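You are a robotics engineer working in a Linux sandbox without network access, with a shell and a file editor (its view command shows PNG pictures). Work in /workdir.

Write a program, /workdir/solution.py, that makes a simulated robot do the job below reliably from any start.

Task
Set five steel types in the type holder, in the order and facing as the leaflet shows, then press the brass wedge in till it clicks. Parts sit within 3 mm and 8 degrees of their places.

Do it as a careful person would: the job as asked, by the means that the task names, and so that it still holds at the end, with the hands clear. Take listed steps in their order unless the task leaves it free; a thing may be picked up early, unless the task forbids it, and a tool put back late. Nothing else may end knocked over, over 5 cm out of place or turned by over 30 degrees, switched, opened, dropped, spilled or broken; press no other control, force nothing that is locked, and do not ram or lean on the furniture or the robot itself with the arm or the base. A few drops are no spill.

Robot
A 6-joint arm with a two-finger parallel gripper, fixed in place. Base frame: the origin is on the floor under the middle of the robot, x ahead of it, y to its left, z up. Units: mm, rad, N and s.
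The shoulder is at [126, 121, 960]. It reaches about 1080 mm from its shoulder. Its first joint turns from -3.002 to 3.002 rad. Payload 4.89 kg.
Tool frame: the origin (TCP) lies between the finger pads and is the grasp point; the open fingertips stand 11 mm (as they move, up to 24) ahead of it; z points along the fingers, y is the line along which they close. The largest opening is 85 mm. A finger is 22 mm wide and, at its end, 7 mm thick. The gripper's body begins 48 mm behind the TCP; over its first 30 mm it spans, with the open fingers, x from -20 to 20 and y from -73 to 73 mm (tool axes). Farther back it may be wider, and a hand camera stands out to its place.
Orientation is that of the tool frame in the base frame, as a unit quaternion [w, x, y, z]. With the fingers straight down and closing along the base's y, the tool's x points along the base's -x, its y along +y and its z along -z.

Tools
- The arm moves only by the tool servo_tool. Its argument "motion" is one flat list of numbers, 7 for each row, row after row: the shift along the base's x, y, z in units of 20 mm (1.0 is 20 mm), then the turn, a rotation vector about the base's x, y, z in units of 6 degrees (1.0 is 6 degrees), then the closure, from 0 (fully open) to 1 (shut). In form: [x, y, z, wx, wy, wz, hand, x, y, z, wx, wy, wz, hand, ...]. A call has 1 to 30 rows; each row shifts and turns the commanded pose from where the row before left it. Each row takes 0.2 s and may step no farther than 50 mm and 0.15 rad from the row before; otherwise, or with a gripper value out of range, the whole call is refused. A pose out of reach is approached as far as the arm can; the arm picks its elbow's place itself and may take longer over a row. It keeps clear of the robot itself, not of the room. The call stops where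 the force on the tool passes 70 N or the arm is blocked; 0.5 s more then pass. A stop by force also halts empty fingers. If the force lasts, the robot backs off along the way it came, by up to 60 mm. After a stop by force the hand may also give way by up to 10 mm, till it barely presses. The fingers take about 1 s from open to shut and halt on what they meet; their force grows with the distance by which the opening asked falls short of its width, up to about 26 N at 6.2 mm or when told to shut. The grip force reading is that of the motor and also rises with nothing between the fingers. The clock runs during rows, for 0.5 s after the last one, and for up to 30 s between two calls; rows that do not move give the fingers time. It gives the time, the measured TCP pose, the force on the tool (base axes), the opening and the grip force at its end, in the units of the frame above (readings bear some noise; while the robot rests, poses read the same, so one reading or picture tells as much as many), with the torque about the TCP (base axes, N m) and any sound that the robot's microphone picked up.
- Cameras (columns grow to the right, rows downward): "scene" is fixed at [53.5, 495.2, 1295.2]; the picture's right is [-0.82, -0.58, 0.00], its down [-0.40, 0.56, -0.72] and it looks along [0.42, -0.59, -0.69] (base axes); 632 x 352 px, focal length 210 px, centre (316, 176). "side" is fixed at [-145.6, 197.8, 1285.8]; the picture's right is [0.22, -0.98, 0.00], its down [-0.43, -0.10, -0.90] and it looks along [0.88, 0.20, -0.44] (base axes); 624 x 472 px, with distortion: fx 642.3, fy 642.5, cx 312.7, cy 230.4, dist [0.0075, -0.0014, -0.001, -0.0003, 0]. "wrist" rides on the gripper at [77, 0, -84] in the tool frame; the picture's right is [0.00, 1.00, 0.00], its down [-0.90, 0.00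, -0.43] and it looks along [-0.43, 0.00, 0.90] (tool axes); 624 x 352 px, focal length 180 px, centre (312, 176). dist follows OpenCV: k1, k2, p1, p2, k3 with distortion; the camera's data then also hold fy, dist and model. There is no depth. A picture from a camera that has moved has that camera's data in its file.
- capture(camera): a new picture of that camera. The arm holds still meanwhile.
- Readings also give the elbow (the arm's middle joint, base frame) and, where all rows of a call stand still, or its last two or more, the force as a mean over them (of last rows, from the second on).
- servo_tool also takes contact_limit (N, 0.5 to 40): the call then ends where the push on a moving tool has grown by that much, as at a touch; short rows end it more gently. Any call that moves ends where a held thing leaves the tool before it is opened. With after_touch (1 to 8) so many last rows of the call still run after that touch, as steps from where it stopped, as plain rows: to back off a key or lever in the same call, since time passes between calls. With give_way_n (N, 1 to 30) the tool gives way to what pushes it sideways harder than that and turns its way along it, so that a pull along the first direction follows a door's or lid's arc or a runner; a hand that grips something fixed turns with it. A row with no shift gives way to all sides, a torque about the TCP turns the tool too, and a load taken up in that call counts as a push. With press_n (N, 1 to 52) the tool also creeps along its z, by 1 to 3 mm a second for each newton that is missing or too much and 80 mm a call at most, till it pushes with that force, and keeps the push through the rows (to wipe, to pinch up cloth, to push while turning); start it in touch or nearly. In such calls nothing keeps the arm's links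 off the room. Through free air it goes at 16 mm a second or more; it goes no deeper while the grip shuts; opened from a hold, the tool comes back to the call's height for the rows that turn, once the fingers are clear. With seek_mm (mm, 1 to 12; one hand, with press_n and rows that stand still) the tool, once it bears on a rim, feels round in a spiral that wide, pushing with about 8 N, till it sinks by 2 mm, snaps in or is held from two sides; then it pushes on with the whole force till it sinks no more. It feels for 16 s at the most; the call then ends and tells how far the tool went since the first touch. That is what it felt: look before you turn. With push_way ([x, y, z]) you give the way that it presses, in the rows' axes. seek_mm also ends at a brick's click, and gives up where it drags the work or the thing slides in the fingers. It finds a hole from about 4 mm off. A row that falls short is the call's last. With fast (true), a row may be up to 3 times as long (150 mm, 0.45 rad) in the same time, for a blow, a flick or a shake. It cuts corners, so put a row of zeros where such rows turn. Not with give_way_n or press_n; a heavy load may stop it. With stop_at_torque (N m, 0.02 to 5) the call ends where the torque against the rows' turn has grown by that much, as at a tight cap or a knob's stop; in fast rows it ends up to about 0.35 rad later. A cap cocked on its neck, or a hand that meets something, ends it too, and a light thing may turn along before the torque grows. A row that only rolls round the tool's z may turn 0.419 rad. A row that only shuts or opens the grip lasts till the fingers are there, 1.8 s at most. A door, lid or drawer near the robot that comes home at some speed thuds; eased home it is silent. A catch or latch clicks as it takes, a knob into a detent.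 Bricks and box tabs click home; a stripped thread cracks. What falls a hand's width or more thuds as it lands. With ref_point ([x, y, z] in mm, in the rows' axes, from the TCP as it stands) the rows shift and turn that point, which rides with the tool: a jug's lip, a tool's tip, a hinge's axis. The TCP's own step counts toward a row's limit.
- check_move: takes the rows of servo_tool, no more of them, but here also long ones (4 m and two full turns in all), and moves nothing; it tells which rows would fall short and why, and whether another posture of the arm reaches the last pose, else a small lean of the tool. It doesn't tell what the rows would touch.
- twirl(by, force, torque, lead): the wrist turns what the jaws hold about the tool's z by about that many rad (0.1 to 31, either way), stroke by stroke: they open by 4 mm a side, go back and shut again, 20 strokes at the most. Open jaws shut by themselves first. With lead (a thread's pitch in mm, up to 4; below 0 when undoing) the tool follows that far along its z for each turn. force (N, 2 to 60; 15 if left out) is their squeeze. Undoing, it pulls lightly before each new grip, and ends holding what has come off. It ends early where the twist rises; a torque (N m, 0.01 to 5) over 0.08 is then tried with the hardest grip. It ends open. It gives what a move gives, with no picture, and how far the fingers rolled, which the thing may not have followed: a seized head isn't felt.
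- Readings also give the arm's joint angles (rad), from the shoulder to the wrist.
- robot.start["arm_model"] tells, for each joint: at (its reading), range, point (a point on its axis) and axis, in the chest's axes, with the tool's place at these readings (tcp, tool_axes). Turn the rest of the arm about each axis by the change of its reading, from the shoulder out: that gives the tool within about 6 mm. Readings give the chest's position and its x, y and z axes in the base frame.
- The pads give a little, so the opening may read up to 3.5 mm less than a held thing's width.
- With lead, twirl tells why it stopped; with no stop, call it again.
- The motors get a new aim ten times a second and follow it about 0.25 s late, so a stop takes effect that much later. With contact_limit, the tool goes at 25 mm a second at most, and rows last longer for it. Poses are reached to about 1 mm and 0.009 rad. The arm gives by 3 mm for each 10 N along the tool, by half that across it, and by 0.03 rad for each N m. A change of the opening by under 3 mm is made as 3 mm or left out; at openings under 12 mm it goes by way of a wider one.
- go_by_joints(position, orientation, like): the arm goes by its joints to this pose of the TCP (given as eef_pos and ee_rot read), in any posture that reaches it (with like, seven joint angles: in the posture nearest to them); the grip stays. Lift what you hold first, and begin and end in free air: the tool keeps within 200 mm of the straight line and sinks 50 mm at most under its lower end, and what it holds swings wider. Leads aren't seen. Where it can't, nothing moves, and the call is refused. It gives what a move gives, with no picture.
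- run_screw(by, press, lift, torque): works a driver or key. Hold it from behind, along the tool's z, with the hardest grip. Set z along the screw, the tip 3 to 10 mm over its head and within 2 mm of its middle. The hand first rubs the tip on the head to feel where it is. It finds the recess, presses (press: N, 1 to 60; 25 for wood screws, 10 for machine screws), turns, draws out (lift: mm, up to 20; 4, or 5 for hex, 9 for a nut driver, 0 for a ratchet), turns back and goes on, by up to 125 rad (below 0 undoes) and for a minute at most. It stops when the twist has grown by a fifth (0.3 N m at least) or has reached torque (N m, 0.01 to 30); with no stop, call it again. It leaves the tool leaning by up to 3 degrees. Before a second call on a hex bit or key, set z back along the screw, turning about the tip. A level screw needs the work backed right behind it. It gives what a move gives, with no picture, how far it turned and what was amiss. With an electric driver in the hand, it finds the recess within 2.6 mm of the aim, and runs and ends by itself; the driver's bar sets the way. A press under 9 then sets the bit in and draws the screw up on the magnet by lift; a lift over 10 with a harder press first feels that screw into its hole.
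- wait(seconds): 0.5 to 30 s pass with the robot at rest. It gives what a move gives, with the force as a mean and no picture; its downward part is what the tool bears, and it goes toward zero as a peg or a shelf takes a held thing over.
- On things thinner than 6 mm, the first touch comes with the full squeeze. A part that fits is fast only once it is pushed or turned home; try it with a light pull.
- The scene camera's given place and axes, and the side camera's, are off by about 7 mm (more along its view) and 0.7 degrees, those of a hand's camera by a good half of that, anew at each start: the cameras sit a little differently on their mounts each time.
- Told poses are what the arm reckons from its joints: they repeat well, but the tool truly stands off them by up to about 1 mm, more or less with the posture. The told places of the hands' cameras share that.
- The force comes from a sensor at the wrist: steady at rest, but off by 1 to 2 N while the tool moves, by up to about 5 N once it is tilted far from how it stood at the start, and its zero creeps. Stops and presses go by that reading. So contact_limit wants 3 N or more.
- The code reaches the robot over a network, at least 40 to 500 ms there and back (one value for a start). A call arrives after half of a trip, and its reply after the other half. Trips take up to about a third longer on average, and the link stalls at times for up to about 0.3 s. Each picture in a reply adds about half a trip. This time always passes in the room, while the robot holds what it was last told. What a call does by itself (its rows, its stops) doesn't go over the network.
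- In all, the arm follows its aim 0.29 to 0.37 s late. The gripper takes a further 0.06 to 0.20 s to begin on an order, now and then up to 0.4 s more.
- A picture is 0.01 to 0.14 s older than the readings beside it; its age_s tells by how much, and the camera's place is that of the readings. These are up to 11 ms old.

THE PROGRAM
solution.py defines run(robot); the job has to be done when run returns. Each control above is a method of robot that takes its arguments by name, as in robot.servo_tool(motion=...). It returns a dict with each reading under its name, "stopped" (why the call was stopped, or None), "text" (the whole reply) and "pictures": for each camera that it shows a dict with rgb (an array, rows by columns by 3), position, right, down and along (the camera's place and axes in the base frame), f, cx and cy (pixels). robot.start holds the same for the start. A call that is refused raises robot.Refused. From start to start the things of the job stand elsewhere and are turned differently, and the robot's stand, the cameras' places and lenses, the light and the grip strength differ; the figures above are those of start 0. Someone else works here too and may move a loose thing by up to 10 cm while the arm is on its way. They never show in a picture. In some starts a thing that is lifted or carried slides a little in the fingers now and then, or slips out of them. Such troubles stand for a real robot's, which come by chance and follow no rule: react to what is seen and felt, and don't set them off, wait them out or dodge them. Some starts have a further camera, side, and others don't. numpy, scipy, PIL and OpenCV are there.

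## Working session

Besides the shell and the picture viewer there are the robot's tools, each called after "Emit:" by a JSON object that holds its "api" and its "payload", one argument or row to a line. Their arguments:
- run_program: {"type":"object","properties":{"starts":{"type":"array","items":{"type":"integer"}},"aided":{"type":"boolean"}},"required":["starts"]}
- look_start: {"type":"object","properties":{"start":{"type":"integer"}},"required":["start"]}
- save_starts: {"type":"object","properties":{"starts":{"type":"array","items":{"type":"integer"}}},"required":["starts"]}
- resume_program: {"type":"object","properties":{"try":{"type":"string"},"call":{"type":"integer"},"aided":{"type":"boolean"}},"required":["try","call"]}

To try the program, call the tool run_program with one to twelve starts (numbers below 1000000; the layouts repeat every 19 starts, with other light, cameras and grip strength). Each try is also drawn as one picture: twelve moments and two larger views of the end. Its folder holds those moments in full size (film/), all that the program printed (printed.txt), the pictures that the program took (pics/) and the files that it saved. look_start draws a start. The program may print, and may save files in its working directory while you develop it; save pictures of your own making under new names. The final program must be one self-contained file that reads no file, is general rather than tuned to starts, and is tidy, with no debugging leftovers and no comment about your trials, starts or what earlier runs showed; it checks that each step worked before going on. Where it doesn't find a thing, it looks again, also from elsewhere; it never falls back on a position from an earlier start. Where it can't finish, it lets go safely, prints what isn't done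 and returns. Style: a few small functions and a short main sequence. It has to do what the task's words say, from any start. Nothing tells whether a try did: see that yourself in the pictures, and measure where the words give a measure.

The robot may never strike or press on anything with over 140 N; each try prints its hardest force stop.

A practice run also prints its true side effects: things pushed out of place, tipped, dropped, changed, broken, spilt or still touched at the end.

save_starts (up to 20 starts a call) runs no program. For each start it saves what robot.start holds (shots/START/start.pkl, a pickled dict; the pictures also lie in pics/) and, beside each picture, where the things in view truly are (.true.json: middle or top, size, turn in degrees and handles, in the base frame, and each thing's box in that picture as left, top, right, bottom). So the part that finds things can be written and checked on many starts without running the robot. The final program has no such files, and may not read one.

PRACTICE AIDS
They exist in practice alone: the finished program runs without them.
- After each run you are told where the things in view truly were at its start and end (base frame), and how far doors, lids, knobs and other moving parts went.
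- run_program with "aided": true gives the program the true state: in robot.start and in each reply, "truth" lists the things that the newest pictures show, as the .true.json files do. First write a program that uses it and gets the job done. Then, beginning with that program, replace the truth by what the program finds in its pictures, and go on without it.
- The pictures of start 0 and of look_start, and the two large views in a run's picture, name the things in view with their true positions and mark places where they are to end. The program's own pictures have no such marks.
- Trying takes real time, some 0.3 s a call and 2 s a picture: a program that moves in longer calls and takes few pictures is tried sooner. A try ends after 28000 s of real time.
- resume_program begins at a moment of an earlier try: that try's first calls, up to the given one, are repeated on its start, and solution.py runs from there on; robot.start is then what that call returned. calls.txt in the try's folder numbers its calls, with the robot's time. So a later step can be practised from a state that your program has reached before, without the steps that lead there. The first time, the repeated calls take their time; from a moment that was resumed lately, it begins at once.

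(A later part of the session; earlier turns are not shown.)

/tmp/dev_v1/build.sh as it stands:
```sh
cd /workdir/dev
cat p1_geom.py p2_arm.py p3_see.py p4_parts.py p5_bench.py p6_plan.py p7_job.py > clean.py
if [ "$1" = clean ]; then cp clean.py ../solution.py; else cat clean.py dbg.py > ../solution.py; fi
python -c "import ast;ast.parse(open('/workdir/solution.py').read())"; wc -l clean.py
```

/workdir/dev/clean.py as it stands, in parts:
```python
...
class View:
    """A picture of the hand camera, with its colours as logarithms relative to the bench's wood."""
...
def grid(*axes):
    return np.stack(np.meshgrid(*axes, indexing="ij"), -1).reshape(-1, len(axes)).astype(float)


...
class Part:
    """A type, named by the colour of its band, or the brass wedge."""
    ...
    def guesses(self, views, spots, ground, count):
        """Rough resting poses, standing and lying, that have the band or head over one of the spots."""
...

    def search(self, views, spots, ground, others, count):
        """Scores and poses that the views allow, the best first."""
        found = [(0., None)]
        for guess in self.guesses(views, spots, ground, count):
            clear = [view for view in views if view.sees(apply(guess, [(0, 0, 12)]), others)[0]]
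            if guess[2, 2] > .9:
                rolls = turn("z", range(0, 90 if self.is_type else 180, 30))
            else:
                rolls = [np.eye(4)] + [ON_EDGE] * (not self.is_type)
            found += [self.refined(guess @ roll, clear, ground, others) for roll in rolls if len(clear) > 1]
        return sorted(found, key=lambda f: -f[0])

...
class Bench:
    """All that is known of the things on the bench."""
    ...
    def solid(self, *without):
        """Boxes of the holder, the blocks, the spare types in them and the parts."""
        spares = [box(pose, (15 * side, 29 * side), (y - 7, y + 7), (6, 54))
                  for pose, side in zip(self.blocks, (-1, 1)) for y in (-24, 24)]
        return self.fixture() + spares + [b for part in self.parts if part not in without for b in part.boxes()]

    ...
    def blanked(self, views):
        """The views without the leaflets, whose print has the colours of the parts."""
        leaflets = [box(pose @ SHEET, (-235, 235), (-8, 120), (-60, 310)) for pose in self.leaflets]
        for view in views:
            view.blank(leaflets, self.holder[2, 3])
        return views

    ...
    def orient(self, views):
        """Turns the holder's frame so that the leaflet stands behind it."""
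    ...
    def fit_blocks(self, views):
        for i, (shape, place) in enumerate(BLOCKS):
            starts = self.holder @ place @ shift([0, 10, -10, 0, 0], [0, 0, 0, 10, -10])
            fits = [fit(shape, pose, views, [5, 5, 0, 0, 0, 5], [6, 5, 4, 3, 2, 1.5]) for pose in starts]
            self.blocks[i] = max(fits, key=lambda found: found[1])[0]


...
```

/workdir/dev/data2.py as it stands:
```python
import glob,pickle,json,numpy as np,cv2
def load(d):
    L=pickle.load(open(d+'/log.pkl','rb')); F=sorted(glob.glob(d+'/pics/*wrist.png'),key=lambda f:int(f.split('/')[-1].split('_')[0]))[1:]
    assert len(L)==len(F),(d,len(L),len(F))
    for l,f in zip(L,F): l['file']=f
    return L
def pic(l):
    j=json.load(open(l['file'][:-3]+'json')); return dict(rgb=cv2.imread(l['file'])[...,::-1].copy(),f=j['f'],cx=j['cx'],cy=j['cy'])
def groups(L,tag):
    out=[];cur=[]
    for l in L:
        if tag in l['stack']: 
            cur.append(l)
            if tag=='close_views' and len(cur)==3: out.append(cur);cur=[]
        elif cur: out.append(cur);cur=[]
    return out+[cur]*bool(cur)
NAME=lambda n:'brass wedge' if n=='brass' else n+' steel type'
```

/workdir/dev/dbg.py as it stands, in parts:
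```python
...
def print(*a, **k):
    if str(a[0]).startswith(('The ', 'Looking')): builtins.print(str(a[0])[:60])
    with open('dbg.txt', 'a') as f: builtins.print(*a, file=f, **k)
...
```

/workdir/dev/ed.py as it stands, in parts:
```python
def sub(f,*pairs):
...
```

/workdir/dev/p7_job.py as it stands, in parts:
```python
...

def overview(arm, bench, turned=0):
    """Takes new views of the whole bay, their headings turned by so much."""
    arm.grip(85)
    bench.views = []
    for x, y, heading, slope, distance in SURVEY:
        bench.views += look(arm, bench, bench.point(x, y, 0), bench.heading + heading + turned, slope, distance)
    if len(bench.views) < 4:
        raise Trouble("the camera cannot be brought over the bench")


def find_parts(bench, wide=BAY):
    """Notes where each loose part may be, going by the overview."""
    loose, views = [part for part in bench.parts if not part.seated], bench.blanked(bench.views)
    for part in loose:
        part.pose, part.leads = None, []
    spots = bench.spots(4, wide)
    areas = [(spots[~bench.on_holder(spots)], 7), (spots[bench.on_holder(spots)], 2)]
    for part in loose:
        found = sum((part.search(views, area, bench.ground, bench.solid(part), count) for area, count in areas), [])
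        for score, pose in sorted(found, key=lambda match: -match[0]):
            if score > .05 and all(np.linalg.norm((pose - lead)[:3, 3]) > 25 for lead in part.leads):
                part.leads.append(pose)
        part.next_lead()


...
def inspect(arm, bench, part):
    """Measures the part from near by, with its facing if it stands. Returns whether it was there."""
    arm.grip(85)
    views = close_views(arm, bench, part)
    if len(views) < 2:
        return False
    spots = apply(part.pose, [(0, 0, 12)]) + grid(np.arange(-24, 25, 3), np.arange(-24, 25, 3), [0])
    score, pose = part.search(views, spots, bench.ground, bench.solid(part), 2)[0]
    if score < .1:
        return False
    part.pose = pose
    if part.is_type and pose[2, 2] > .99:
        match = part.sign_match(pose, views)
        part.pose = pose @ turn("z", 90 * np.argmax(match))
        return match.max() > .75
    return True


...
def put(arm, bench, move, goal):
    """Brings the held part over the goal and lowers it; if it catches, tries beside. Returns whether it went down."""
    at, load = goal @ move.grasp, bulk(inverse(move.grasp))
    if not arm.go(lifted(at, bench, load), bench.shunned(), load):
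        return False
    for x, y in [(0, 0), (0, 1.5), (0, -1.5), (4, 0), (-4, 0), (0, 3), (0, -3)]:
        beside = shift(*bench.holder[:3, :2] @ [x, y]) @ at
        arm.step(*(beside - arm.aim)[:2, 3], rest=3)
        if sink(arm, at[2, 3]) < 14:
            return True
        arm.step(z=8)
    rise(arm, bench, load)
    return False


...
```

Emit:
{"api": "run_program", "payload": {
  "starts": [95,96,97,98,99,100,101,102,103,104],
  "aided": true
}}

```text
start 95: the program ran to its end; ended at 1111 s after 431 calls; force stops 0; side effects: none; picture: runs/018_start95/film.png
truly, at the start (base frame, mm): white steel type middle [541.0, 253.0, 764.0], turned 21.0 degrees; blue steel type middle [655.0, 433.0, 772.0], turned -26.0 degrees; green steel type middle [438.0, 405.0, 764.0], turned 149.0 degrees; yellow steel type middle [662.0, 309.0, 764.0], turned -10.0 degrees; red steel type middle [742.0, 282.0, 764.0], turned -158.0 degrees; brass wedge middle [608.0, 317.0, 747.0], turned -13.0 degrees
truly, at the end (base frame, mm): white steel type middle [644.0, 403.0, 784.0], turned 0.0 degrees; blue steel type middle [658.0, 403.0, 784.0], turned 0.0 degrees; green steel type middle [672.0, 403.0, 784.0], turned 0.0 degrees; yellow steel type middle [686.0, 403.0, 784.0], turned 0.0 degrees; red steel type middle [700.0, 403.0, 784.0], turned 0.0 degrees; brass wedge middle [716.0, 403.0, 786.0], turned -180.0 degrees; orange steel type middle [857.0, 399.0, 770.0], turned 0.0 degrees; wedge block middle [730.0, 508.0, 752.0], turned 0.0 degrees; type block middle [525.0, 423.0, 751.0], turned 0.0 degrees; type block middle [835.0, 423.0, 751.0], turned 0.0 degrees; purple steel type middle [503.0, 447.0, 770.0], turned 0.0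 degrees; pink steel type middle [857.0, 447.0, 770.0], turned -90.0 degrees; bearing roller middle [371.0, 333.0, 756.0], turned 0.0 degrees; bearing roller middle [371.0, 373.0, 756.0], turned 0.0 degrees; bearing roller middle [371.0, 413.0, 756.0], turned 0.0 degrees; leaflet middle [752.0, 709.0, 873.0], turned -1.0 degrees
Looking again: the part slipped out.
Looking again: the part slipped out.
Looking again: the part slipped out.
Looking again: the part slipped out.
The five types are set and the wedge has clicked in.

start 96: the program ran to its end; ended at 1472 s after 550 calls; force stops 0; side effects: none; picture: runs/018_start96/film.png
truly, at the start (base frame, mm): white steel type middle [807.0, 568.0, 764.0], turned 57.0 degrees; blue steel type middle [791.0, 369.0, 764.0], turned -136.0 degrees; green steel type middle [709.0, 336.0, 764.0], turned -170.0 degrees; yellow steel type middle [674.0, 423.0, 772.0], turned 104.0 degrees; red steel type middle [567.0, 550.0, 764.0], turned -46.0 degrees; brass wedge middle [695.0, 520.0, 747.0], turned -9.0 degrees; bearing roller middle [371.0, 383.0, 756.0], turned 0.0 degrees; bearing roller middle [329.0, 383.0, 756.0], turned 0.0 degrees; bearing roller middle [371.0, 423.0, 756.0], turned 0.0 degrees; bearing roller middle [329.0, 423.0, 756.0], turned 0.0 degrees; roller block middle [350.0, 423.0, 746.0], turned 0.0 degrees; bearing roller middle [371.0, 463.0, 756.0], turned 0.0 degrees; bearing roller middle [329.0, 463.0, 756.0], turned 0.0 degrees; purple steel type middle [503.0, 497.0, 770.0], turned 0.0 degrees; black end plate middle [335.0, 543.0, 744.0], turned 180.0 degrees; type block middle [525.0, 473.0, 751.0], turned 0.0 degrees
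truly, at the end (base frame, mm): white steel type middle [644.0, 453.0, 784.0], turned 0.0 degrees; blue steel type middle [658.0, 453.0, 784.0], turned 0.0 degrees; green steel type middle [672.0, 453.0, 784.0], turned 0.0 degrees; yellow steel type middle [686.0, 453.0, 784.0], turned 0.0 degrees; red steel type middle [700.0, 453.0, 784.0], turned 0.0 degrees; brass wedge middle [716.0, 453.0, 786.0], turned 180.0 degrees; wedge block middle [725.0, 552.0, 752.0], turned -4.0 degrees; orange steel type middle [857.0, 449.0, 770.0], turned 0.0 degrees; type block middle [835.0, 473.0, 751.0], turned 0.0 degrees; type block middle [525.0, 473.0, 751.0], turned 0.0 degrees; pink steel type middle [857.0, 497.0, 770.0], turned -90.0 degrees; purple steel type middle [503.0, 497.0, 770.0], turned 0.0 degrees; leaflet middle [731.0, 733.0, 873.0], turned 6.0 degrees; bearing roller middle [371.0, 383.0, 756.0], turned 0.0 degrees; bearing roller middle [371.0, 423.0, 756.0], turned 0.0 degrees; bearing roller middle [371.0, 463.0, 756.0], turned 0.0 degrees
Looking again: the part slipped out.
Looking again: the part slipped out.
Looking again: the part slipped out.
Looking again: the part slipped out.
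Looking again: the part slipped out.
Looking again: the part slipped out.
The five types are set and the wedge has clicked in.

start 97: the program ran to its end; ended at 669 s after 246 calls; force stops 0; side effects: none; picture: runs/018_start97/film.png
truly, at the start (base frame, mm): white steel type middle [880.0, 382.0, 764.0], turned 140.0 degrees; blue steel type middle [749.0, 545.0, 764.0], turned 142.0 degrees; green steel type middle [547.0, 342.0, 764.0], turned 109.0 degrees; yellow steel type middle [609.0, 605.0, 764.0], turned 100.0 degrees; red steel type middle [721.0, 598.0, 764.0], turned -4.0 degrees; brass wedge middle [685.0, 559.0, 747.0], turned -95.0 degrees
truly, at the end (base frame, mm): white steel type middle [744.0, 453.0, 784.0], turned 0.0 degrees; blue steel type middle [758.0, 453.0, 784.0], turned 0.0 degrees; green steel type middle [772.0, 453.0, 784.0], turned 0.0 degrees; yellow steel type middle [786.0, 453.0, 784.0], turned 0.0 degrees; red steel type middle [800.0, 453.0, 784.0], turned 0.0 degrees; brass wedge middle [816.0, 453.0, 786.0], turned -180.0 degrees; orange steel type middle [957.0, 449.0, 770.0], turned 0.0 degrees; wedge block middle [830.0, 558.0, 752.0], turned 0.0 degrees; type block middle [625.0, 473.0, 751.0], turned 0.0 degrees; type block middle [935.0, 473.0, 751.0], turned 0.0 degrees; purple steel type middle [603.0, 497.0, 770.0], turned 0.0 degrees; pink steel type middle [957.0, 497.0, 770.0], turned -90.0 degrees; bearing roller middle [471.0, 383.0, 756.0], turned 0.0 degrees; bearing roller middle [471.0, 423.0, 756.0], turned 0.0 degrees; bearing roller middle [471.0, 463.0, 756.0], turned 0.0 degrees; leaflet middle [794.0, 764.0, 873.0], turned -8.0 degrees
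The five types are set and the wedge has clicked in.

start 98: the program ran to its end; ended at 1291 s after 548 calls; force stops 0; side effects: none; picture: runs/018_start98/film.png
truly, at the start (base frame, mm): white steel type middle [568.0, 634.0, 764.0], turned -157.0 degrees; blue steel type middle [788.0, 647.0, 764.0], turned 177.0 degrees; green steel type middle [792.0, 405.0, 764.0], turned 85.0 degrees; yellow steel type middle [631.0, 618.0, 764.0], turned 176.0 degrees; red steel type middle [800.0, 353.0, 764.0], turned 11.0 degrees; brass wedge middle [704.0, 449.0, 750.0], turned -86.0 degrees
truly, at the end (base frame, mm): white steel type middle [644.0, 503.0, 784.0], turned 0.0 degrees; blue steel type middle [658.0, 503.0, 784.0], turned 0.0 degrees; green steel type middle [672.0, 503.0, 784.0], turned 0.0 degrees; yellow steel type middle [686.0, 502.0, 784.0], turned 0.0 degrees; red steel type middle [700.0, 503.0, 784.0], turned 0.0 degrees; brass wedge middle [716.0, 503.0, 786.0], turned 180.0 degrees; orange steel type middle [857.0, 499.0, 770.0], turned 0.0 degrees; wedge block middle [730.0, 608.0, 752.0], turned 0.0 degrees; type block middle [525.0, 523.0, 751.0], turned 0.0 degrees; type block middle [835.0, 523.0, 751.0], turned 0.0 degrees; purple steel type middle [503.0, 547.0, 770.0], turned 0.0 degrees; pink steel type middle [857.0, 547.0, 770.0], turned -90.0 degrees; bearing roller middle [371.0, 433.0, 756.0], turned 0.0 degrees; bearing roller middle [371.0, 473.0, 756.0], turned 0.0 degrees; bearing roller middle [371.0, 513.0, 756.0], turned 0.0 degrees; roller block middle [350.0, 473.0, 746.0], turned 0.0 degrees
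Looking again: the part slipped out.
Looking again: the part slipped out.
Looking again: the part slipped out.
Looking again: the part slipped out.
Looking again: the part slipped out.
The five types are set and the wedge has clicked in.

start 99: the program ran to its end; ended at 823 s after 314 calls; force stops 0; side effects: none; picture: runs/018_start99/film.png
truly, at the start (base frame, mm): white steel type middle [581.0, 470.0, 747.0], turned -95.0 degrees; blue steel type middle [719.0, 437.0, 772.0], turned -146.0 degrees; green steel type middle [631.0, 353.0, 764.0], turned 110.0 degrees; yellow steel type middle [638.0, 548.0, 764.0], turned 149.0 degrees; red steel type middle [676.0, 293.0, 764.0], turned -14.0 degrees; brass wedge middle [594.0, 526.0, 747.0], turned -92.0 degrees; leaflet middle [215.0, 677.0, 873.0], turned 0.0 degrees; brass cage middle [105.0, 448.0, 749.0], turned 10.0 degrees; black end plate middle [335.0, 493.0, 744.0], turned 180.0 degrees; bearing roller middle [329.0, 413.0, 756.0], turned 0.0 degrees; steel tyre middle [20.0, 403.0, 752.0], turned 0.0 degrees; flanged inner race middle [100.0, 348.0, 758.0], turned 0.0 degrees; bearing roller middle [329.0, 373.0, 756.0], turned 0.0 degrees; bearing roller middle [371.0, 413.0, 756.0], turned 0.0 degrees; roller block middle [350.0, 373.0, 746.0], turned 0.0 degrees; bearing roller middle [329.0, 333.0, 756.0], turned 0.0 degrees
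truly, at the end (base frame, mm): white steel type middle [644.0, 403.0, 784.0], turned 0.0 degrees; blue steel type middle [658.0, 403.0, 784.0], turned 0.0 degrees; green steel type middle [672.0, 402.0, 784.0], turned 0.0 degrees; yellow steel type middle [686.0, 403.0, 784.0], turned 0.0 degrees; red steel type middle [700.0, 403.0, 784.0], turned 0.0 degrees; brass wedge middle [716.0, 403.0, 786.0], turned 180.0 degrees; orange steel type middle [857.0, 399.0, 770.0], turned 0.0 degrees; wedge block middle [730.0, 508.0, 752.0], turned 0.0 degrees; type block middle [525.0, 423.0, 751.0], turned 0.0 degrees; type block middle [835.0, 423.0, 751.0], turned 0.0 degrees; purple steel type middle [503.0, 447.0, 770.0], turned 0.0 degrees; pink steel type middle [857.0, 447.0, 770.0], turned -90.0 degrees; bearing roller middle [371.0, 333.0, 756.0], turned 0.0 degrees; bearing roller middle [371.0, 373.0, 756.0], turned 0.0 degrees; bearing roller middle [371.0, 413.0, 756.0], turned 0.0 degrees; roller block middle [350.0, 373.0, 746.0], turned 0.0 degrees
The five types are set and the wedge has clicked in.

start 100: the program ran to its end; ended at 489 s after 219 calls; force stops 0; side effects: none; picture: runs/018_start100/film.png
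truly, at the start (base frame, mm): white steel type middle [573.0, 233.0, 764.0], turned -64.0 degrees; blue steel type middle [653.0, 497.0, 764.0], turned 6.0 degrees; green steel type middle [541.0, 506.0, 764.0], turned -112.0 degrees; yellow steel type middle [776.0, 288.0, 764.0], turned 44.0 degrees; red steel type middle [441.0, 545.0, 764.0], turned -135.0 degrees; brass wedge middle [604.0, 538.0, 747.0], turned 15.0 degrees; bearing roller middle [329.0, 413.0, 756.0], turned 0.0 degrees; bearing roller middle [329.0, 373.0, 756.0], turned 0.0 degrees; brass cage middle [105.0, 448.0, 749.0], turned 10.0 degrees; leaflet middle [215.0, 677.0, 873.0], turned 0.0 degrees; black end plate middle [335.0, 493.0, 744.0], turned 180.0 degrees; bearing roller middle [371.0, 413.0, 756.0], turned 0.0 degrees; bearing roller middle [329.0, 333.0, 756.0], turned 0.0 degrees; flanged inner race middle [100.0, 348.0, 758.0], turned 0.0 degrees; roller block middle [350.0, 373.0, 746.0], turned 0.0 degrees; bearing roller middle [371.0, 373.0, 756.0], turned 0.0 degrees
truly, at the end (base frame, mm): white steel type middle [644.0, 403.0, 784.0], turned 0.0 degrees; blue steel type middle [658.0, 403.0, 784.0], turned 0.0 degrees; green steel type middle [672.0, 403.0, 784.0], turned 0.0 degrees; yellow steel type middle [686.0, 403.0, 784.0], turned 0.0 degrees; red steel type middle [700.0, 403.0, 784.0], turned 0.0 degrees; brass wedge middle [716.0, 403.0, 786.0], turned 180.0 degrees; orange steel type middle [857.0, 399.0, 770.0], turned 0.0 degrees; wedge block middle [730.0, 508.0, 752.0], turned 0.0 degrees; type block middle [525.0, 423.0, 751.0], turned 0.0 degrees; type block middle [835.0, 423.0, 751.0], turned 0.0 degrees; purple steel type middle [503.0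, 447.0, 770.0], turned 0.0 degrees; pink steel type middle [857.0, 447.0, 770.0], turned -90.0 degrees; leaflet middle [752.0, 678.0, 873.0], turned 1.0 degrees; bearing roller middle [371.0, 333.0, 756.0], turned 0.0 degrees; bearing roller middle [371.0, 373.0, 756.0], turned 0.0 degrees; bearing roller middle [371.0, 413.0, 756.0], turned 0.0 degrees
The five types are set and the wedge has clicked in.

start 101: the program ran to its end; ended at 766 s after 329 calls; force stops 0; side effects: none; picture: runs/018_start101/film.png
truly, at the start (base frame, mm): white steel type middle [805.0, 419.0, 772.0], turned 77.0 degrees; blue steel type middle [691.0, 529.0, 764.0], turned 100.0 degrees; green steel type middle [743.0, 568.0, 764.0], turned 96.0 degrees; yellow steel type middle [750.0, 614.0, 764.0], turned -14.0 degrees; red steel type middle [777.0, 359.0, 764.0], turned 21.0 degrees; brass wedge middle [588.0, 345.0, 747.0], turned -117.0 degrees; bearing roller middle [429.0, 383.0, 756.0], turned 0.0 degrees; bearing roller middle [429.0, 423.0, 756.0], turned 0.0 degrees; bearing roller middle [471.0, 383.0, 756.0], turned 0.0 degrees; bearing roller middle [471.0, 423.0, 756.0], turned 0.0 degrees; bearing roller middle [429.0, 463.0, 756.0], turned 0.0 degrees; roller block middle [450.0, 423.0, 746.0], turned 0.0 degrees; bearing roller middle [471.0, 463.0, 756.0], turned 0.0 degrees; black end plate middle [435.0, 543.0, 744.0], turned 180.0 degrees; purple steel type middle [603.0, 497.0, 770.0], turned 0.0 degrees; flanged inner race middle [200.0, 398.0, 758.0], turned 0.0 degrees
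truly, at the end (base frame, mm): white steel type middle [744.0, 452.0, 784.0], turned 0.0 degrees; blue steel type middle [758.0, 452.0, 784.0], turned 0.0 degrees; green steel type middle [772.0, 452.0, 784.0], turned 0.0 degrees; yellow steel type middle [786.0, 453.0, 784.0], turned 0.0 degrees; red steel type middle [800.0, 453.0, 784.0], turned 0.0 degrees; brass wedge middle [816.0, 453.0, 786.0], turned 180.0 degrees; orange steel type middle [957.0, 449.0, 770.0], turned 0.0 degrees; wedge block middle [830.0, 558.0, 752.0], turned 0.0 degrees; type block middle [625.0, 473.0, 751.0], turned 0.0 degrees; type block middle [935.0, 473.0, 751.0], turned 0.0 degrees; purple steel type middle [603.0, 497.0, 770.0], turned 0.0 degrees; pink steel type middle [957.0, 497.0, 770.0], turned -90.0 degrees; bearing roller middle [471.0, 383.0, 756.0], turned 0.0 degrees; bearing roller middle [471.0, 423.0, 756.0], turned 0.0 degrees; bearing roller middle [471.0, 463.0, 756.0], turned 0.0 degrees; roller block middle [450.0, 423.0, 746.0], turned 0.0 degrees
Looking again: the part slipped out.
Looking again: the fingers missed the brass part.
The five types are set and the wedge has clicked in.

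start 102: the program ran to its end; ended at 981 s after 423 calls; force stops 0; side effects: none; picture: runs/018_start102/film.png
truly, at the start (base frame, mm): white steel type middle [637.0, 517.0, 747.0], turned 104.0 degrees; blue steel type middle [702.0, 380.0, 764.0], turned -160.0 degrees; green steel type middle [612.0, 588.0, 764.0], turned -156.0 degrees; yellow steel type middle [545.0, 308.0, 764.0], turned -177.0 degrees; red steel type middle [491.0, 556.0, 764.0], turned 99.0 degrees; brass wedge middle [441.0, 561.0, 747.0], turned -102.0 degrees
truly, at the end (base frame, mm): white steel type middle [594.0, 453.0, 784.0], turned 0.0 degrees; blue steel type middle [608.0, 453.0, 784.0], turned 0.0 degrees; green steel type middle [622.0, 453.0, 784.0], turned 0.0 degrees; yellow steel type middle [636.0, 453.0, 784.0], turned 0.0 degrees; red steel type middle [650.0, 452.0, 784.0], turned 0.0 degrees; brass wedge middle [666.0, 453.0, 786.0], turned 0.0 degrees; orange steel type middle [807.0, 449.0, 770.0], turned 0.0 degrees; wedge block middle [680.0, 558.0, 752.0], turned 0.0 degrees; type block middle [475.0, 473.0, 751.0], turned 0.0 degrees; type block middle [785.0, 473.0, 751.0], turned 0.0 degrees; purple steel type middle [453.0, 497.0, 770.0], turned 0.0 degrees; pink steel type middle [807.0, 497.0, 770.0], turned -90.0 degrees; bearing roller middle [321.0, 383.0, 756.0], turned 0.0 degrees; bearing roller middle [321.0, 423.0, 756.0], turned 0.0 degrees; bearing roller middle [321.0, 463.0, 756.0], turned 0.0 degrees; leaflet middle [706.0, 744.0, 873.0], turned 3.0 degrees
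Looking again: the part slipped out.
Looking again: the fingers missed the brass part.
Looking again: the part slipped out.
The five types are set and the wedge has clicked in.

start 103: the program ran to its end; ended at 504 s after 219 calls; force stops 0; side effects: none; picture: runs/018_start103/film.png
truly, at the start (base frame, mm): white steel type middle [802.0, 294.0, 764.0], turned -141.0 degrees; blue steel type middle [637.0, 175.0, 764.0], turned 119.0 degrees; green steel type middle [670.0, 320.0, 764.0], turned 2.0 degrees; yellow steel type middle [633.0, 399.0, 764.0], turned 157.0 degrees; red steel type middle [580.0, 196.0, 764.0], turned -156.0 degrees; brass wedge middle [691.0, 379.0, 747.0], turned 31.0 degrees; type block middle [529.0, 423.0, 751.0], turned -45.0 degrees; purple steel type middle [530.0, 455.0, 770.0], turned -45.0 degrees; orange steel type middle [747.0, 171.0, 770.0], turned -45.0 degrees; bearing roller middle [356.0, 468.0, 756.0], turned -45.0 degrees; type block middle [748.0, 204.0, 751.0], turned -45.0 degrees; bearing roller middle [385.0, 496.0, 756.0], turned -45.0 degrees; pink steel type middle [781.0, 205.0, 770.0], turned -135.0 degrees; wedge block middle [734.0, 338.0, 752.0], turned -45.0 degrees; bearing roller middle [327.0, 498.0, 756.0], turned -45.0 degrees; bearing roller middle [413.0, 525.0, 756.0], turned -45.0 degrees
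truly, at the end (base frame, mm): white steel type middle [599.0, 325.0, 784.0], turned -45.0 degrees; blue steel type middle [609.0, 315.0, 784.0], turned -45.0 degrees; green steel type middle [619.0, 305.0, 784.0], turned -45.0 degrees; yellow steel type middle [629.0, 295.0, 784.0], turned -45.0 degrees; red steel type middle [639.0, 285.0, 784.0], turned -45.0 degrees; brass wedge middle [650.0, 274.0, 786.0], turned -45.0 degrees; orange steel type middle [747.0, 171.0, 770.0], turned -45.0 degrees; wedge block middle [734.0, 338.0, 752.0], turned -45.0 degrees; type block middle [529.0, 423.0, 751.0], turned -45.0 degrees; type block middle [748.0, 204.0, 751.0], turned -45.0 degrees; purple steel type middle [530.0, 455.0, 770.0], turned -45.0 degrees; pink steel type middle [781.0, 205.0, 770.0], turned -135.0 degrees; leaflet middle [864.0, 450.0, 873.0], turned -48.0 degrees; bearing roller middle [356.0, 468.0, 756.0], turned -45.0 degrees; bearing roller middle [385.0, 496.0, 756.0], turned -45.0 degrees; bearing roller middle [413.0, 525.0, 756.0], turned -45.0 degrees
The five types are set and the wedge has clicked in.

start 104: the program ran to its end; ended at 594 s after 252 calls; force stops 0; side effects: none; picture: runs/018_start104/film.png
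truly, at the start (base frame, mm): white steel type middle [614.0, 496.0, 764.0], turned 119.0 degrees; blue steel type middle [674.0, 496.0, 764.0], turned -68.0 degrees; green steel type middle [623.0, 305.0, 764.0], turned -5.0 degrees; yellow steel type middle [872.0, 319.0, 764.0], turned 6.0 degrees; red steel type middle [442.0, 393.0, 764.0], turned -6.0 degrees; brass wedge middle [899.0, 508.0, 747.0], turned 90.0 degrees; leaflet middle [215.0, 677.0, 873.0], turned 0.0 degrees; brass cage middle [105.0, 448.0, 749.0], turned 10.0 degrees; steel tyre middle [20.0, 403.0, 752.0], turned 0.0 degrees; flanged inner race middle [100.0, 348.0, 758.0], turned 0.0 degrees; black end plate middle [335.0, 493.0, 744.0], turned 180.0 degrees; bearing roller middle [329.0, 413.0, 756.0], turned 0.0 degrees; bearing roller middle [329.0, 373.0, 756.0], turned 0.0 degrees; bearing roller middle [371.0, 413.0, 756.0], turned 0.0 degrees; bearing roller middle [329.0, 333.0, 756.0], turned 0.0 degrees; roller block middle [350.0, 373.0, 746.0], turned 0.0 degrees
truly, at the end (base frame, mm): white steel type middle [644.0, 402.0, 784.0], turned 0.0 degrees; blue steel type middle [658.0, 403.0, 784.0], turned 0.0 degrees; green steel type middle [672.0, 403.0, 784.0], turned 0.0 degrees; yellow steel type middle [686.0, 403.0, 784.0], turned 0.0 degrees; red steel type middle [700.0, 403.0, 784.0], turned 0.0 degrees; brass wedge middle [716.0, 403.0, 786.0], turned 180.0 degrees; orange steel type middle [857.0, 399.0, 770.0], turned 0.0 degrees; wedge block middle [730.0, 508.0, 752.0], turned 0.0 degrees; type block middle [525.0, 423.0, 751.0], turned 0.0 degrees; type block middle [835.0, 423.0, 751.0], turned 0.0 degrees; purple steel type middle [503.0, 447.0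, 770.0], turned 0.0 degrees; pink steel type middle [857.0, 447.0, 770.0], turned -90.0 degrees; bearing roller middle [371.0, 333.0, 756.0], turned 0.0 degrees; bearing roller middle [371.0, 373.0, 756.0], turned 0.0 degrees; bearing roller middle [371.0, 413.0, 756.0], turned 0.0 degrees; leaflet middle [680.0, 704.0, 873.0], turned 13.0 degrees
The five types are set and the wedge has clicked in.
```

```bash
cd /workdir; sh rep.sh 018; grep -h -B1 "REPLY.*left the tool" runs/01[78]*/dbg.txt | grep -v "^--" | paste - - | sed 's/stopped in//; s/: the held.*//; s/cost [-0-9.]* //; s/goal.*cpu [0-9]*//; s/REPLY [0-9.]*//' | tr -s ' ' | cut -c1-110
```

```text
start100 6 moves: OK | END t 489.4 pics 60 cpu 62 
start101 8 moves:  go True [ 0.1 1.2 0.4 -0.2 -0.1 -0.2] [ 12. 50. 69. 130. 51. -73.] | part slipped out. | fingers missed the brass part | OK | END t 766.3 pics 96 cpu 103 
start102 12 moves: part slipped out. |  inspect True brass e2.2 score 0.11 [-189.3 107.6 7.4] pic 81 | fingers missed the brass part | part slipped out. | OK | END t 980.6 pics 126 cpu 130 
start103 6 moves: OK | END t 504.0 pics 60 cpu 64 
start104 7 moves: OK | END t 594.3 pics 66 cpu 62 
start95 12 moves: part slipped out. | part slipped out. | part slipped out. |  in hand err [ 9.5 -0.1 -1.5] tilt 20 yaw 33.0 w 14.0 pic 77 | part slipped out. | OK | END t 1110.8 pics 135 cpu 193 
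start96 15 moves: part slipped out. | part slipped out. | part slipped out. | part slipped out. | part slipped out. | part slipped out. | OK | END t 1472.0 pics 169 cpu 277 
start97 7 moves: OK | END t 669.1 pics 65 cpu 61 
start98 15 moves: part slipped out. | part slipped out. | part slipped out. | part slipped out. | part slipped out. |  sink 16.9 [ 1.4 -0.1 -0.6] |  sink 17.0 [ 1.1 -0.5 -0. ] |  sink 17.2 [ 1.6 -0.8 0.2] |  sink 17.0 [ 1.8 -0.5 1.9] | OK | END t 1291.2 pics 161 cpu 221 
start99 10 moves: OK | END t 823.2 pics 80 cpu 72 
 plan green seat=True w14 tilt 0/0 tip [9. 0. 3.] 	 row 20
 plan green seat=False w14 tilt 20/70 tip [ 1. 0. -0.2] 	 row 3
 plan yellow seat=True w14 tilt 20/20 tip [12.7 0. 5.9] 	 row 7
 plan yellow seat=False w14 tilt 20/70 tip [ 1. 0. -0.2] 	 row 5
 plan white seat=False w14 tilt 40/50 tip [-2.7 0. 3.2] 	 row 6
 plan white seat=False w14 tilt 20/70 tip [ 1. 0. -0.2] 	 row 5
 plan white seat=False w14 tilt 0/0 tip [ 4. 0. -0.] 	 row 11
 plan white seat=False w14 tilt 40/50 tip [-2.3 0. -8.9] 	 row 30
 plan yellow seat=True w14 tilt 0/0 tip [9. 0. 3.] 	 row 19
 plan brass seat=True w22 tilt 50/40 tip [-4.3 0. 8.6] 	 row 5
 plan blue seat=False w14 tilt 0/0 tip [ 0. -0. 13.] 	 row 7
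 plan white seat=True w14 tilt 0/0 tip [-0. 0. 3.] 	 row 5
 plan blue seat=False w48 tilt 0/0 tip [4.3 3.3 0. ] 	 row 9
 plan green seat=False w14 tilt 0/0 tip [ 0. 3. -11.] 	 row 5
 plan green seat=False w14 tilt 20/70 tip [ 1. 0. -0.2] 	 row 5
 plan green seat=False w14 tilt 20/70 tip [ 1. 0. -0.2] 	 row 8
 plan green seat=True w14 tilt 0/0 tip [9. 0. 3.] 	 row 6
 plan green seat=True w14 tilt 0/0 tip [9. 0. 3.] 	 row 6
 plan blue seat=True w14 tilt 0/0 tip [9. 0. 3.] 	 row 18
 in hand err [ 0.2 0. -2.9] tilt 0 yaw 0.0 w 14.0 pic 31	 row 13
 plan brass seat=False w22 tilt 0/0 tip [ 4. 0. 17.4] 	 row 6
 plan blue seat=False w14 tilt 0/0 tip [ 0. 12. -15.] 	 row 6
 plan white seat=True w14 tilt 0/0 tip [-0. 0. 3.] 	 row 5
 plan blue seat=False w48 tilt 0/0 tip [ 4.3 -2.7 0. ] 	 row 20
 plan yellow seat=True w14 tilt 0/0 tip [6. 0. 3.] 	 row 5
 plan white seat=True w14 tilt 10/10 tip [1.6 0. 5.4] 	 row 6
 plan white seat=False w14 tilt 10/10 tip [ 3. 0. -8.6] 	 row 12
 plan white seat=False w14 tilt 40/50 tip [-3.1 0. -0.4] 	 row 15
 plan white seat=False w14 tilt 60/30 tip [ -4.8 0. -12.7] 	 row 20
 plan white seat=True w14 tilt 10/10 tip [-1.6 0. 5.4] 	 row 7
 plan green seat=True w14 tilt 0/0 tip [9. 0. 3.] 	 row 18
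 plan white seat=True w14 tilt 0/0 tip [-0. 0. 3.] 	 row 6
 plan white seat=False w14 tilt 20/70 tip [ 1. 0. -0.2] 	 row 26
 plan white seat=False w14 tilt 20/70 tip [ 1. 0. -0.2] 	 row 18
 plan green seat=True w14 tilt 0/0 tip [9. 0. 3.] 	 row 5
 plan brass seat=False w52 tilt 8/0 tip [ 0.2 -1.7 0. ] 	 row 6
```

```bash
cd /workdir/runs; for s in 101 102; do grep -B3 -A4 "missed the brass" 018_start$s/dbg.txt | cut -c1-140; echo; done; grep -B4 -A2 "TRUTH" 018_start96/dbg.txt | cut -c1-140; echo; grep -A12 "plan brass" 018_start98/dbg.txt | cut -c1-140 | head -40; grep -B4 -A3 "missed the" 017_start{37,48}/dbg.txt -h | cut -c1-140
```

```text
    sink 0.2 [-0.2 -0.1  0.3]
  inspect True brass e1.0 score 0.33  [-191.9 -107.9    6.7] pic 72
  plan brass seat=True cost 4.1 w22 tilt 40/50 tip [-4.3  0.   9.2] goal [36. -0. 46.] cpu 1
Looking again: the fingers missed the brass part.
  found brass e1.4
  inspect True brass e1.0 score 0.33  [-161.1 -189.9    6.7] pic 90
  plan brass seat=True cost 3.2 w22 tilt 60/30 tip [-5.8  0.   9.4] goal [36. -0. 46.] cpu 0
  in hand err [ 2.3 -1.1 -1.1] tilt 1 yaw -180.0 w 22.0 pic 92

    sink -1.0 [-0.2  0.3  1.3]
  inspect True brass e2.2 score 0.11  [-189.3  107.6    7.4] pic 81
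  plan brass seat=False cost -2.2 w14 tilt 7/5 tip [ 0.  -1.7  1.5] goal [ -75.  -115.    10.7] cpu 2
Looking again: the fingers missed the brass part.
  found brass e1.5
  inspect True brass e1.5 score 0.33  [-189.4  107.2    6.7] pic 99
  plan brass seat=False cost -2.0 w22 tilt 0/0 tip [ 4.   0.  17.4] goal [ -75.  -115.     6.7] cpu 1
  REPLY 769.5 stopped in row 6: the held thing left the tool; the commande {}


  plan brass seat=False cost 1.0 w52 tilt 8/0 tip [ 0.2 -1.7  0. ] goal [-165.  -105.    10.7] cpu 1
  REPLY 974.0 stopped in row 6: the held thing left the tool; the commande {}
Looking again: the part slipped out.
  found brass e0.2
  inspect True brass e0.3 score 0.28  [ 20.4 -51.3   9. ] pic 145
  plan brass seat=False cost 1.1 w52 tilt 8/0 tip [-5.8 -1.7  0. ] goal [-165.  -105.    10.7] cpu 1
  in hand err [-0.5 -2.3 -0.3] tilt 90 yaw 180.0 w 51.9 pic 147
    sink 1.5 [ 0.4 -0.5  0.2]
  inspect True brass e0.3 score 0.33  [-165.1 -102.8    9.2] pic 150
  plan brass seat=False cost 0.0 w14 tilt 60/22 tip [0.  4.8 0.6] goal [ 49.9 104.9  32. ] cpu 1
  in hand err [-0.1 -1.3 -0.9] tilt 2 yaw -90.0 w 14.1 pic 152
    sink 16.9 [ 1.4 -0.1 -0.6]
    sink 17.0 [ 1.1 -0.5 -0. ]
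    sink 17.2 [ 1.6 -0.8  0.2]
    sink 17.0 [ 1.8 -0.5  1.9]
    sink -0.6 [ 1.7 -0.6  2.1]
  inspect True brass e1.5 score 0.26 yaw err 179 [ 49.5 104.5  32. ] pic 155
  plan brass seat=True cost -2.2 w22 tilt 0/0 tip [0.  0.  1.4] goal [36.  0. 46.] cpu 1
  in hand err [-0.2  0.  -0.2] tilt 0 yaw 180.0 w 22.0 pic 157
    sink 0.7 [ 0.3 -0.7  1.4]
  REPLY 1277.0  {'heard': 'snap'}
The five types are set and the wedge has clicked in.
END t 1291.2 pics 161 cpu 221 
  white [-36.4   0.5  43. ] 0.0 0 
  blue [-22.4   0.5  43. ] 0.0 0 
  green [-8.4  0.5 43. ] 0.0 0 
  yellow [ 5.6 -0.5 43. ] 0.0 0 
  red [19.6  0.6 43. ] 0.0 0 
  brass [35.6  0.6 45. ] 180.0 0
    sink -0.0 [-0.4 -0.7  8.1]
  in hand err [-1.2  0.2 -0.9] tilt 1 yaw 0.0 w 14.0 pic 88
  inspect True brass e0.9 score 0.26  [  94.4 -166.3    6.7] pic 93
  plan brass seat=False cost -2.0 w22 tilt 0/0 tip [ 4.   0.  17.4] goal [-195.  -125.     6.7] cpu 1
Looking again: the fingers missed the brass part.
  found brass e1.1
  inspect True brass e1.0 score 0.26  [ 187.1 -153.4    6.7] pic 111
  plan brass seat=False cost -1.0 w22 tilt 0/0 tip [ 4.   0.  11.4] goal [-195.  -125.     6.7] cpu 1
--
Looking again: the part slipped out.
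  found blue e0.8 green e0.5 yellow e0.6 red e0.7 brass e0.6
  inspect True blue e0.8 score 0.30  [-179.1 -100.6    7. ] pic 91
  plan blue seat=False cost 0.1 w14 tilt 20/70 tip [ 1.   0.  -0.2] goal [-185. -105.   24.] cpu 1
Looking again: the fingers missed the blue part.
  found blue e1.0 green e0.5 yellow e0.5 red e0.9 brass e0.7
  inspect True blue e0.6 score 0.24  [-229.9  -34.     7. ] pic 108
  plan blue seat=False cost 3.0 w14 tilt 20/70 tip [ 1.   0.  -0.2] goal [-185. -105.   24.] cpu 1
```

```bash
cd /workdir/dev; python - <<'E'
from ed import sub
sub('p4_parts.py',('''    def search(self, views, spots, ground, others, count):
        """Scores and poses that the views allow, the best first."""
        found = [(0., None)]
        for guess in self.guesses(views, spots, ground, count):
''','''    def search(self, views, guesses, ground, others):
        """Scores and poses near the guesses that the views allow, the best first."""
        found = [(0., None)]
        for guess in guesses:
'''))
sub('p7_job.py',('''        found = sum((part.search(views, area, bench.ground, bench.solid(part), count) for area, count in areas), [])
        for score, pose in sorted(found, key=lambda match: -match[0]):
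''','''        guesses = [pose for area, count in areas for pose in part.guesses(views, area, bench.ground, count)]
        for score, pose in part.search(views, guesses, bench.ground, bench.solid(part)):
'''),
('''    score, pose = part.search(views, spots, bench.ground, bench.solid(part), 2)[0]
''','''    guesses = [part.pose, *part.guesses(views, spots, bench.ground, 3)]
    score, pose = part.search(views, guesses, bench.ground, bench.solid(part))[0]
'''),
('(0, -1.5), (4, 0)','(0, -1.5), (2, 0), (-2, 0), (4, 0)'))
E
sh build.sh; cat > t25.py <<'E'
exec(open('clean.py').read())
from data2 import *
import sys,re
np.set_printoptions(precision=1,suppress=True)
for d in sys.argv[1:]:
    L=load(d); View.mount=L[-1]['mount']; b=Bench(L[-1]['holder'])
    V=[View(pic(l),l['tool']) for l in groups(L,'overview')[0]]; b.orient(V); b.fit_blocks(V); out=d[8:]
    for name,e,sc,n in re.findall(r'inspect \w+ (\w+) e(\S+) score (\S+).*pic (\d+)',open(d+'/dbg.txt').read()):
        g=L[int(n)-3:int(n)]; c=np.array(g[-1]['truth'][NAME(name)]['centre']); V=b.blanked([View(pic(l),l['tool']) for l in g]); p=Part(name)
        spots=c+grid(np.arange(-24,25,3),np.arange(-24,25,3),[0])+[1,1,0]
        s,P=p.search(V,p.guesses(V,spots,b.ground,3),b.ground,b.solid())[0]
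        out+=f" {name[:2]}:{sc}>{s:.2f}"+(f"(e{np.linalg.norm(P[:3,3]-c):.0f})" if np.linalg.norm(P[:3,3]-c)>2.5 else '')
    print(out.replace('0.','.'))
L=load('../runs/018_start96'); print([l['truth'].get('wedge block') for l in L if 'wedge block' in l['truth']][0])
E
python t25.py ../runs/018_start{102,95,96,101}
```

```text
1225 clean.py
018_start102 wh:.43>.43 wh:.36>.36 wh:.30>.30 wh:.21>.21 bl:.29>.29 gr:.32>.33 ye:.27>.27 re:.33>.33 br:.11>.33 br:.33>.33 br:.32>.32 br:.38>.38
018_start95 bl:.20>.20 wh:.29>.29 wh:.29>.29 bl:.23>.23 bl:.26>.26 bl:.29>.29 bl:.27>.27 gr:.28>.28 ye:.25>.25 ye:.24>.24 re:.28>.28 br:.28>.28
018_start96 ye:.24>.24 wh:.36>.36 wh:.44>.44 wh:.36>.36 wh:.43>.43 wh:.30>.30 wh:.40>.40 bl:.30>.30 gr:.31>.31 gr:.36>.36 gr:.36>.36 ye:.27>.27 re:.30>.30 br:.39>.39 br:.41>.41
018_start101 wh:.32>.32 bl:.36>.36 bl:.34>.34 gr:.38>.38 ye:.29>.29 re:.34>.35 br:.33>.33 br:.33>.33
{'name': 'wedge block', 'centre': [725.0, 552.0, 752.0], 'size': [52.0, 52.0, 24.0], 'yaw': -4.0, 'tilt': 0, 'foot_top_z': [740.0, 764.0]}
```

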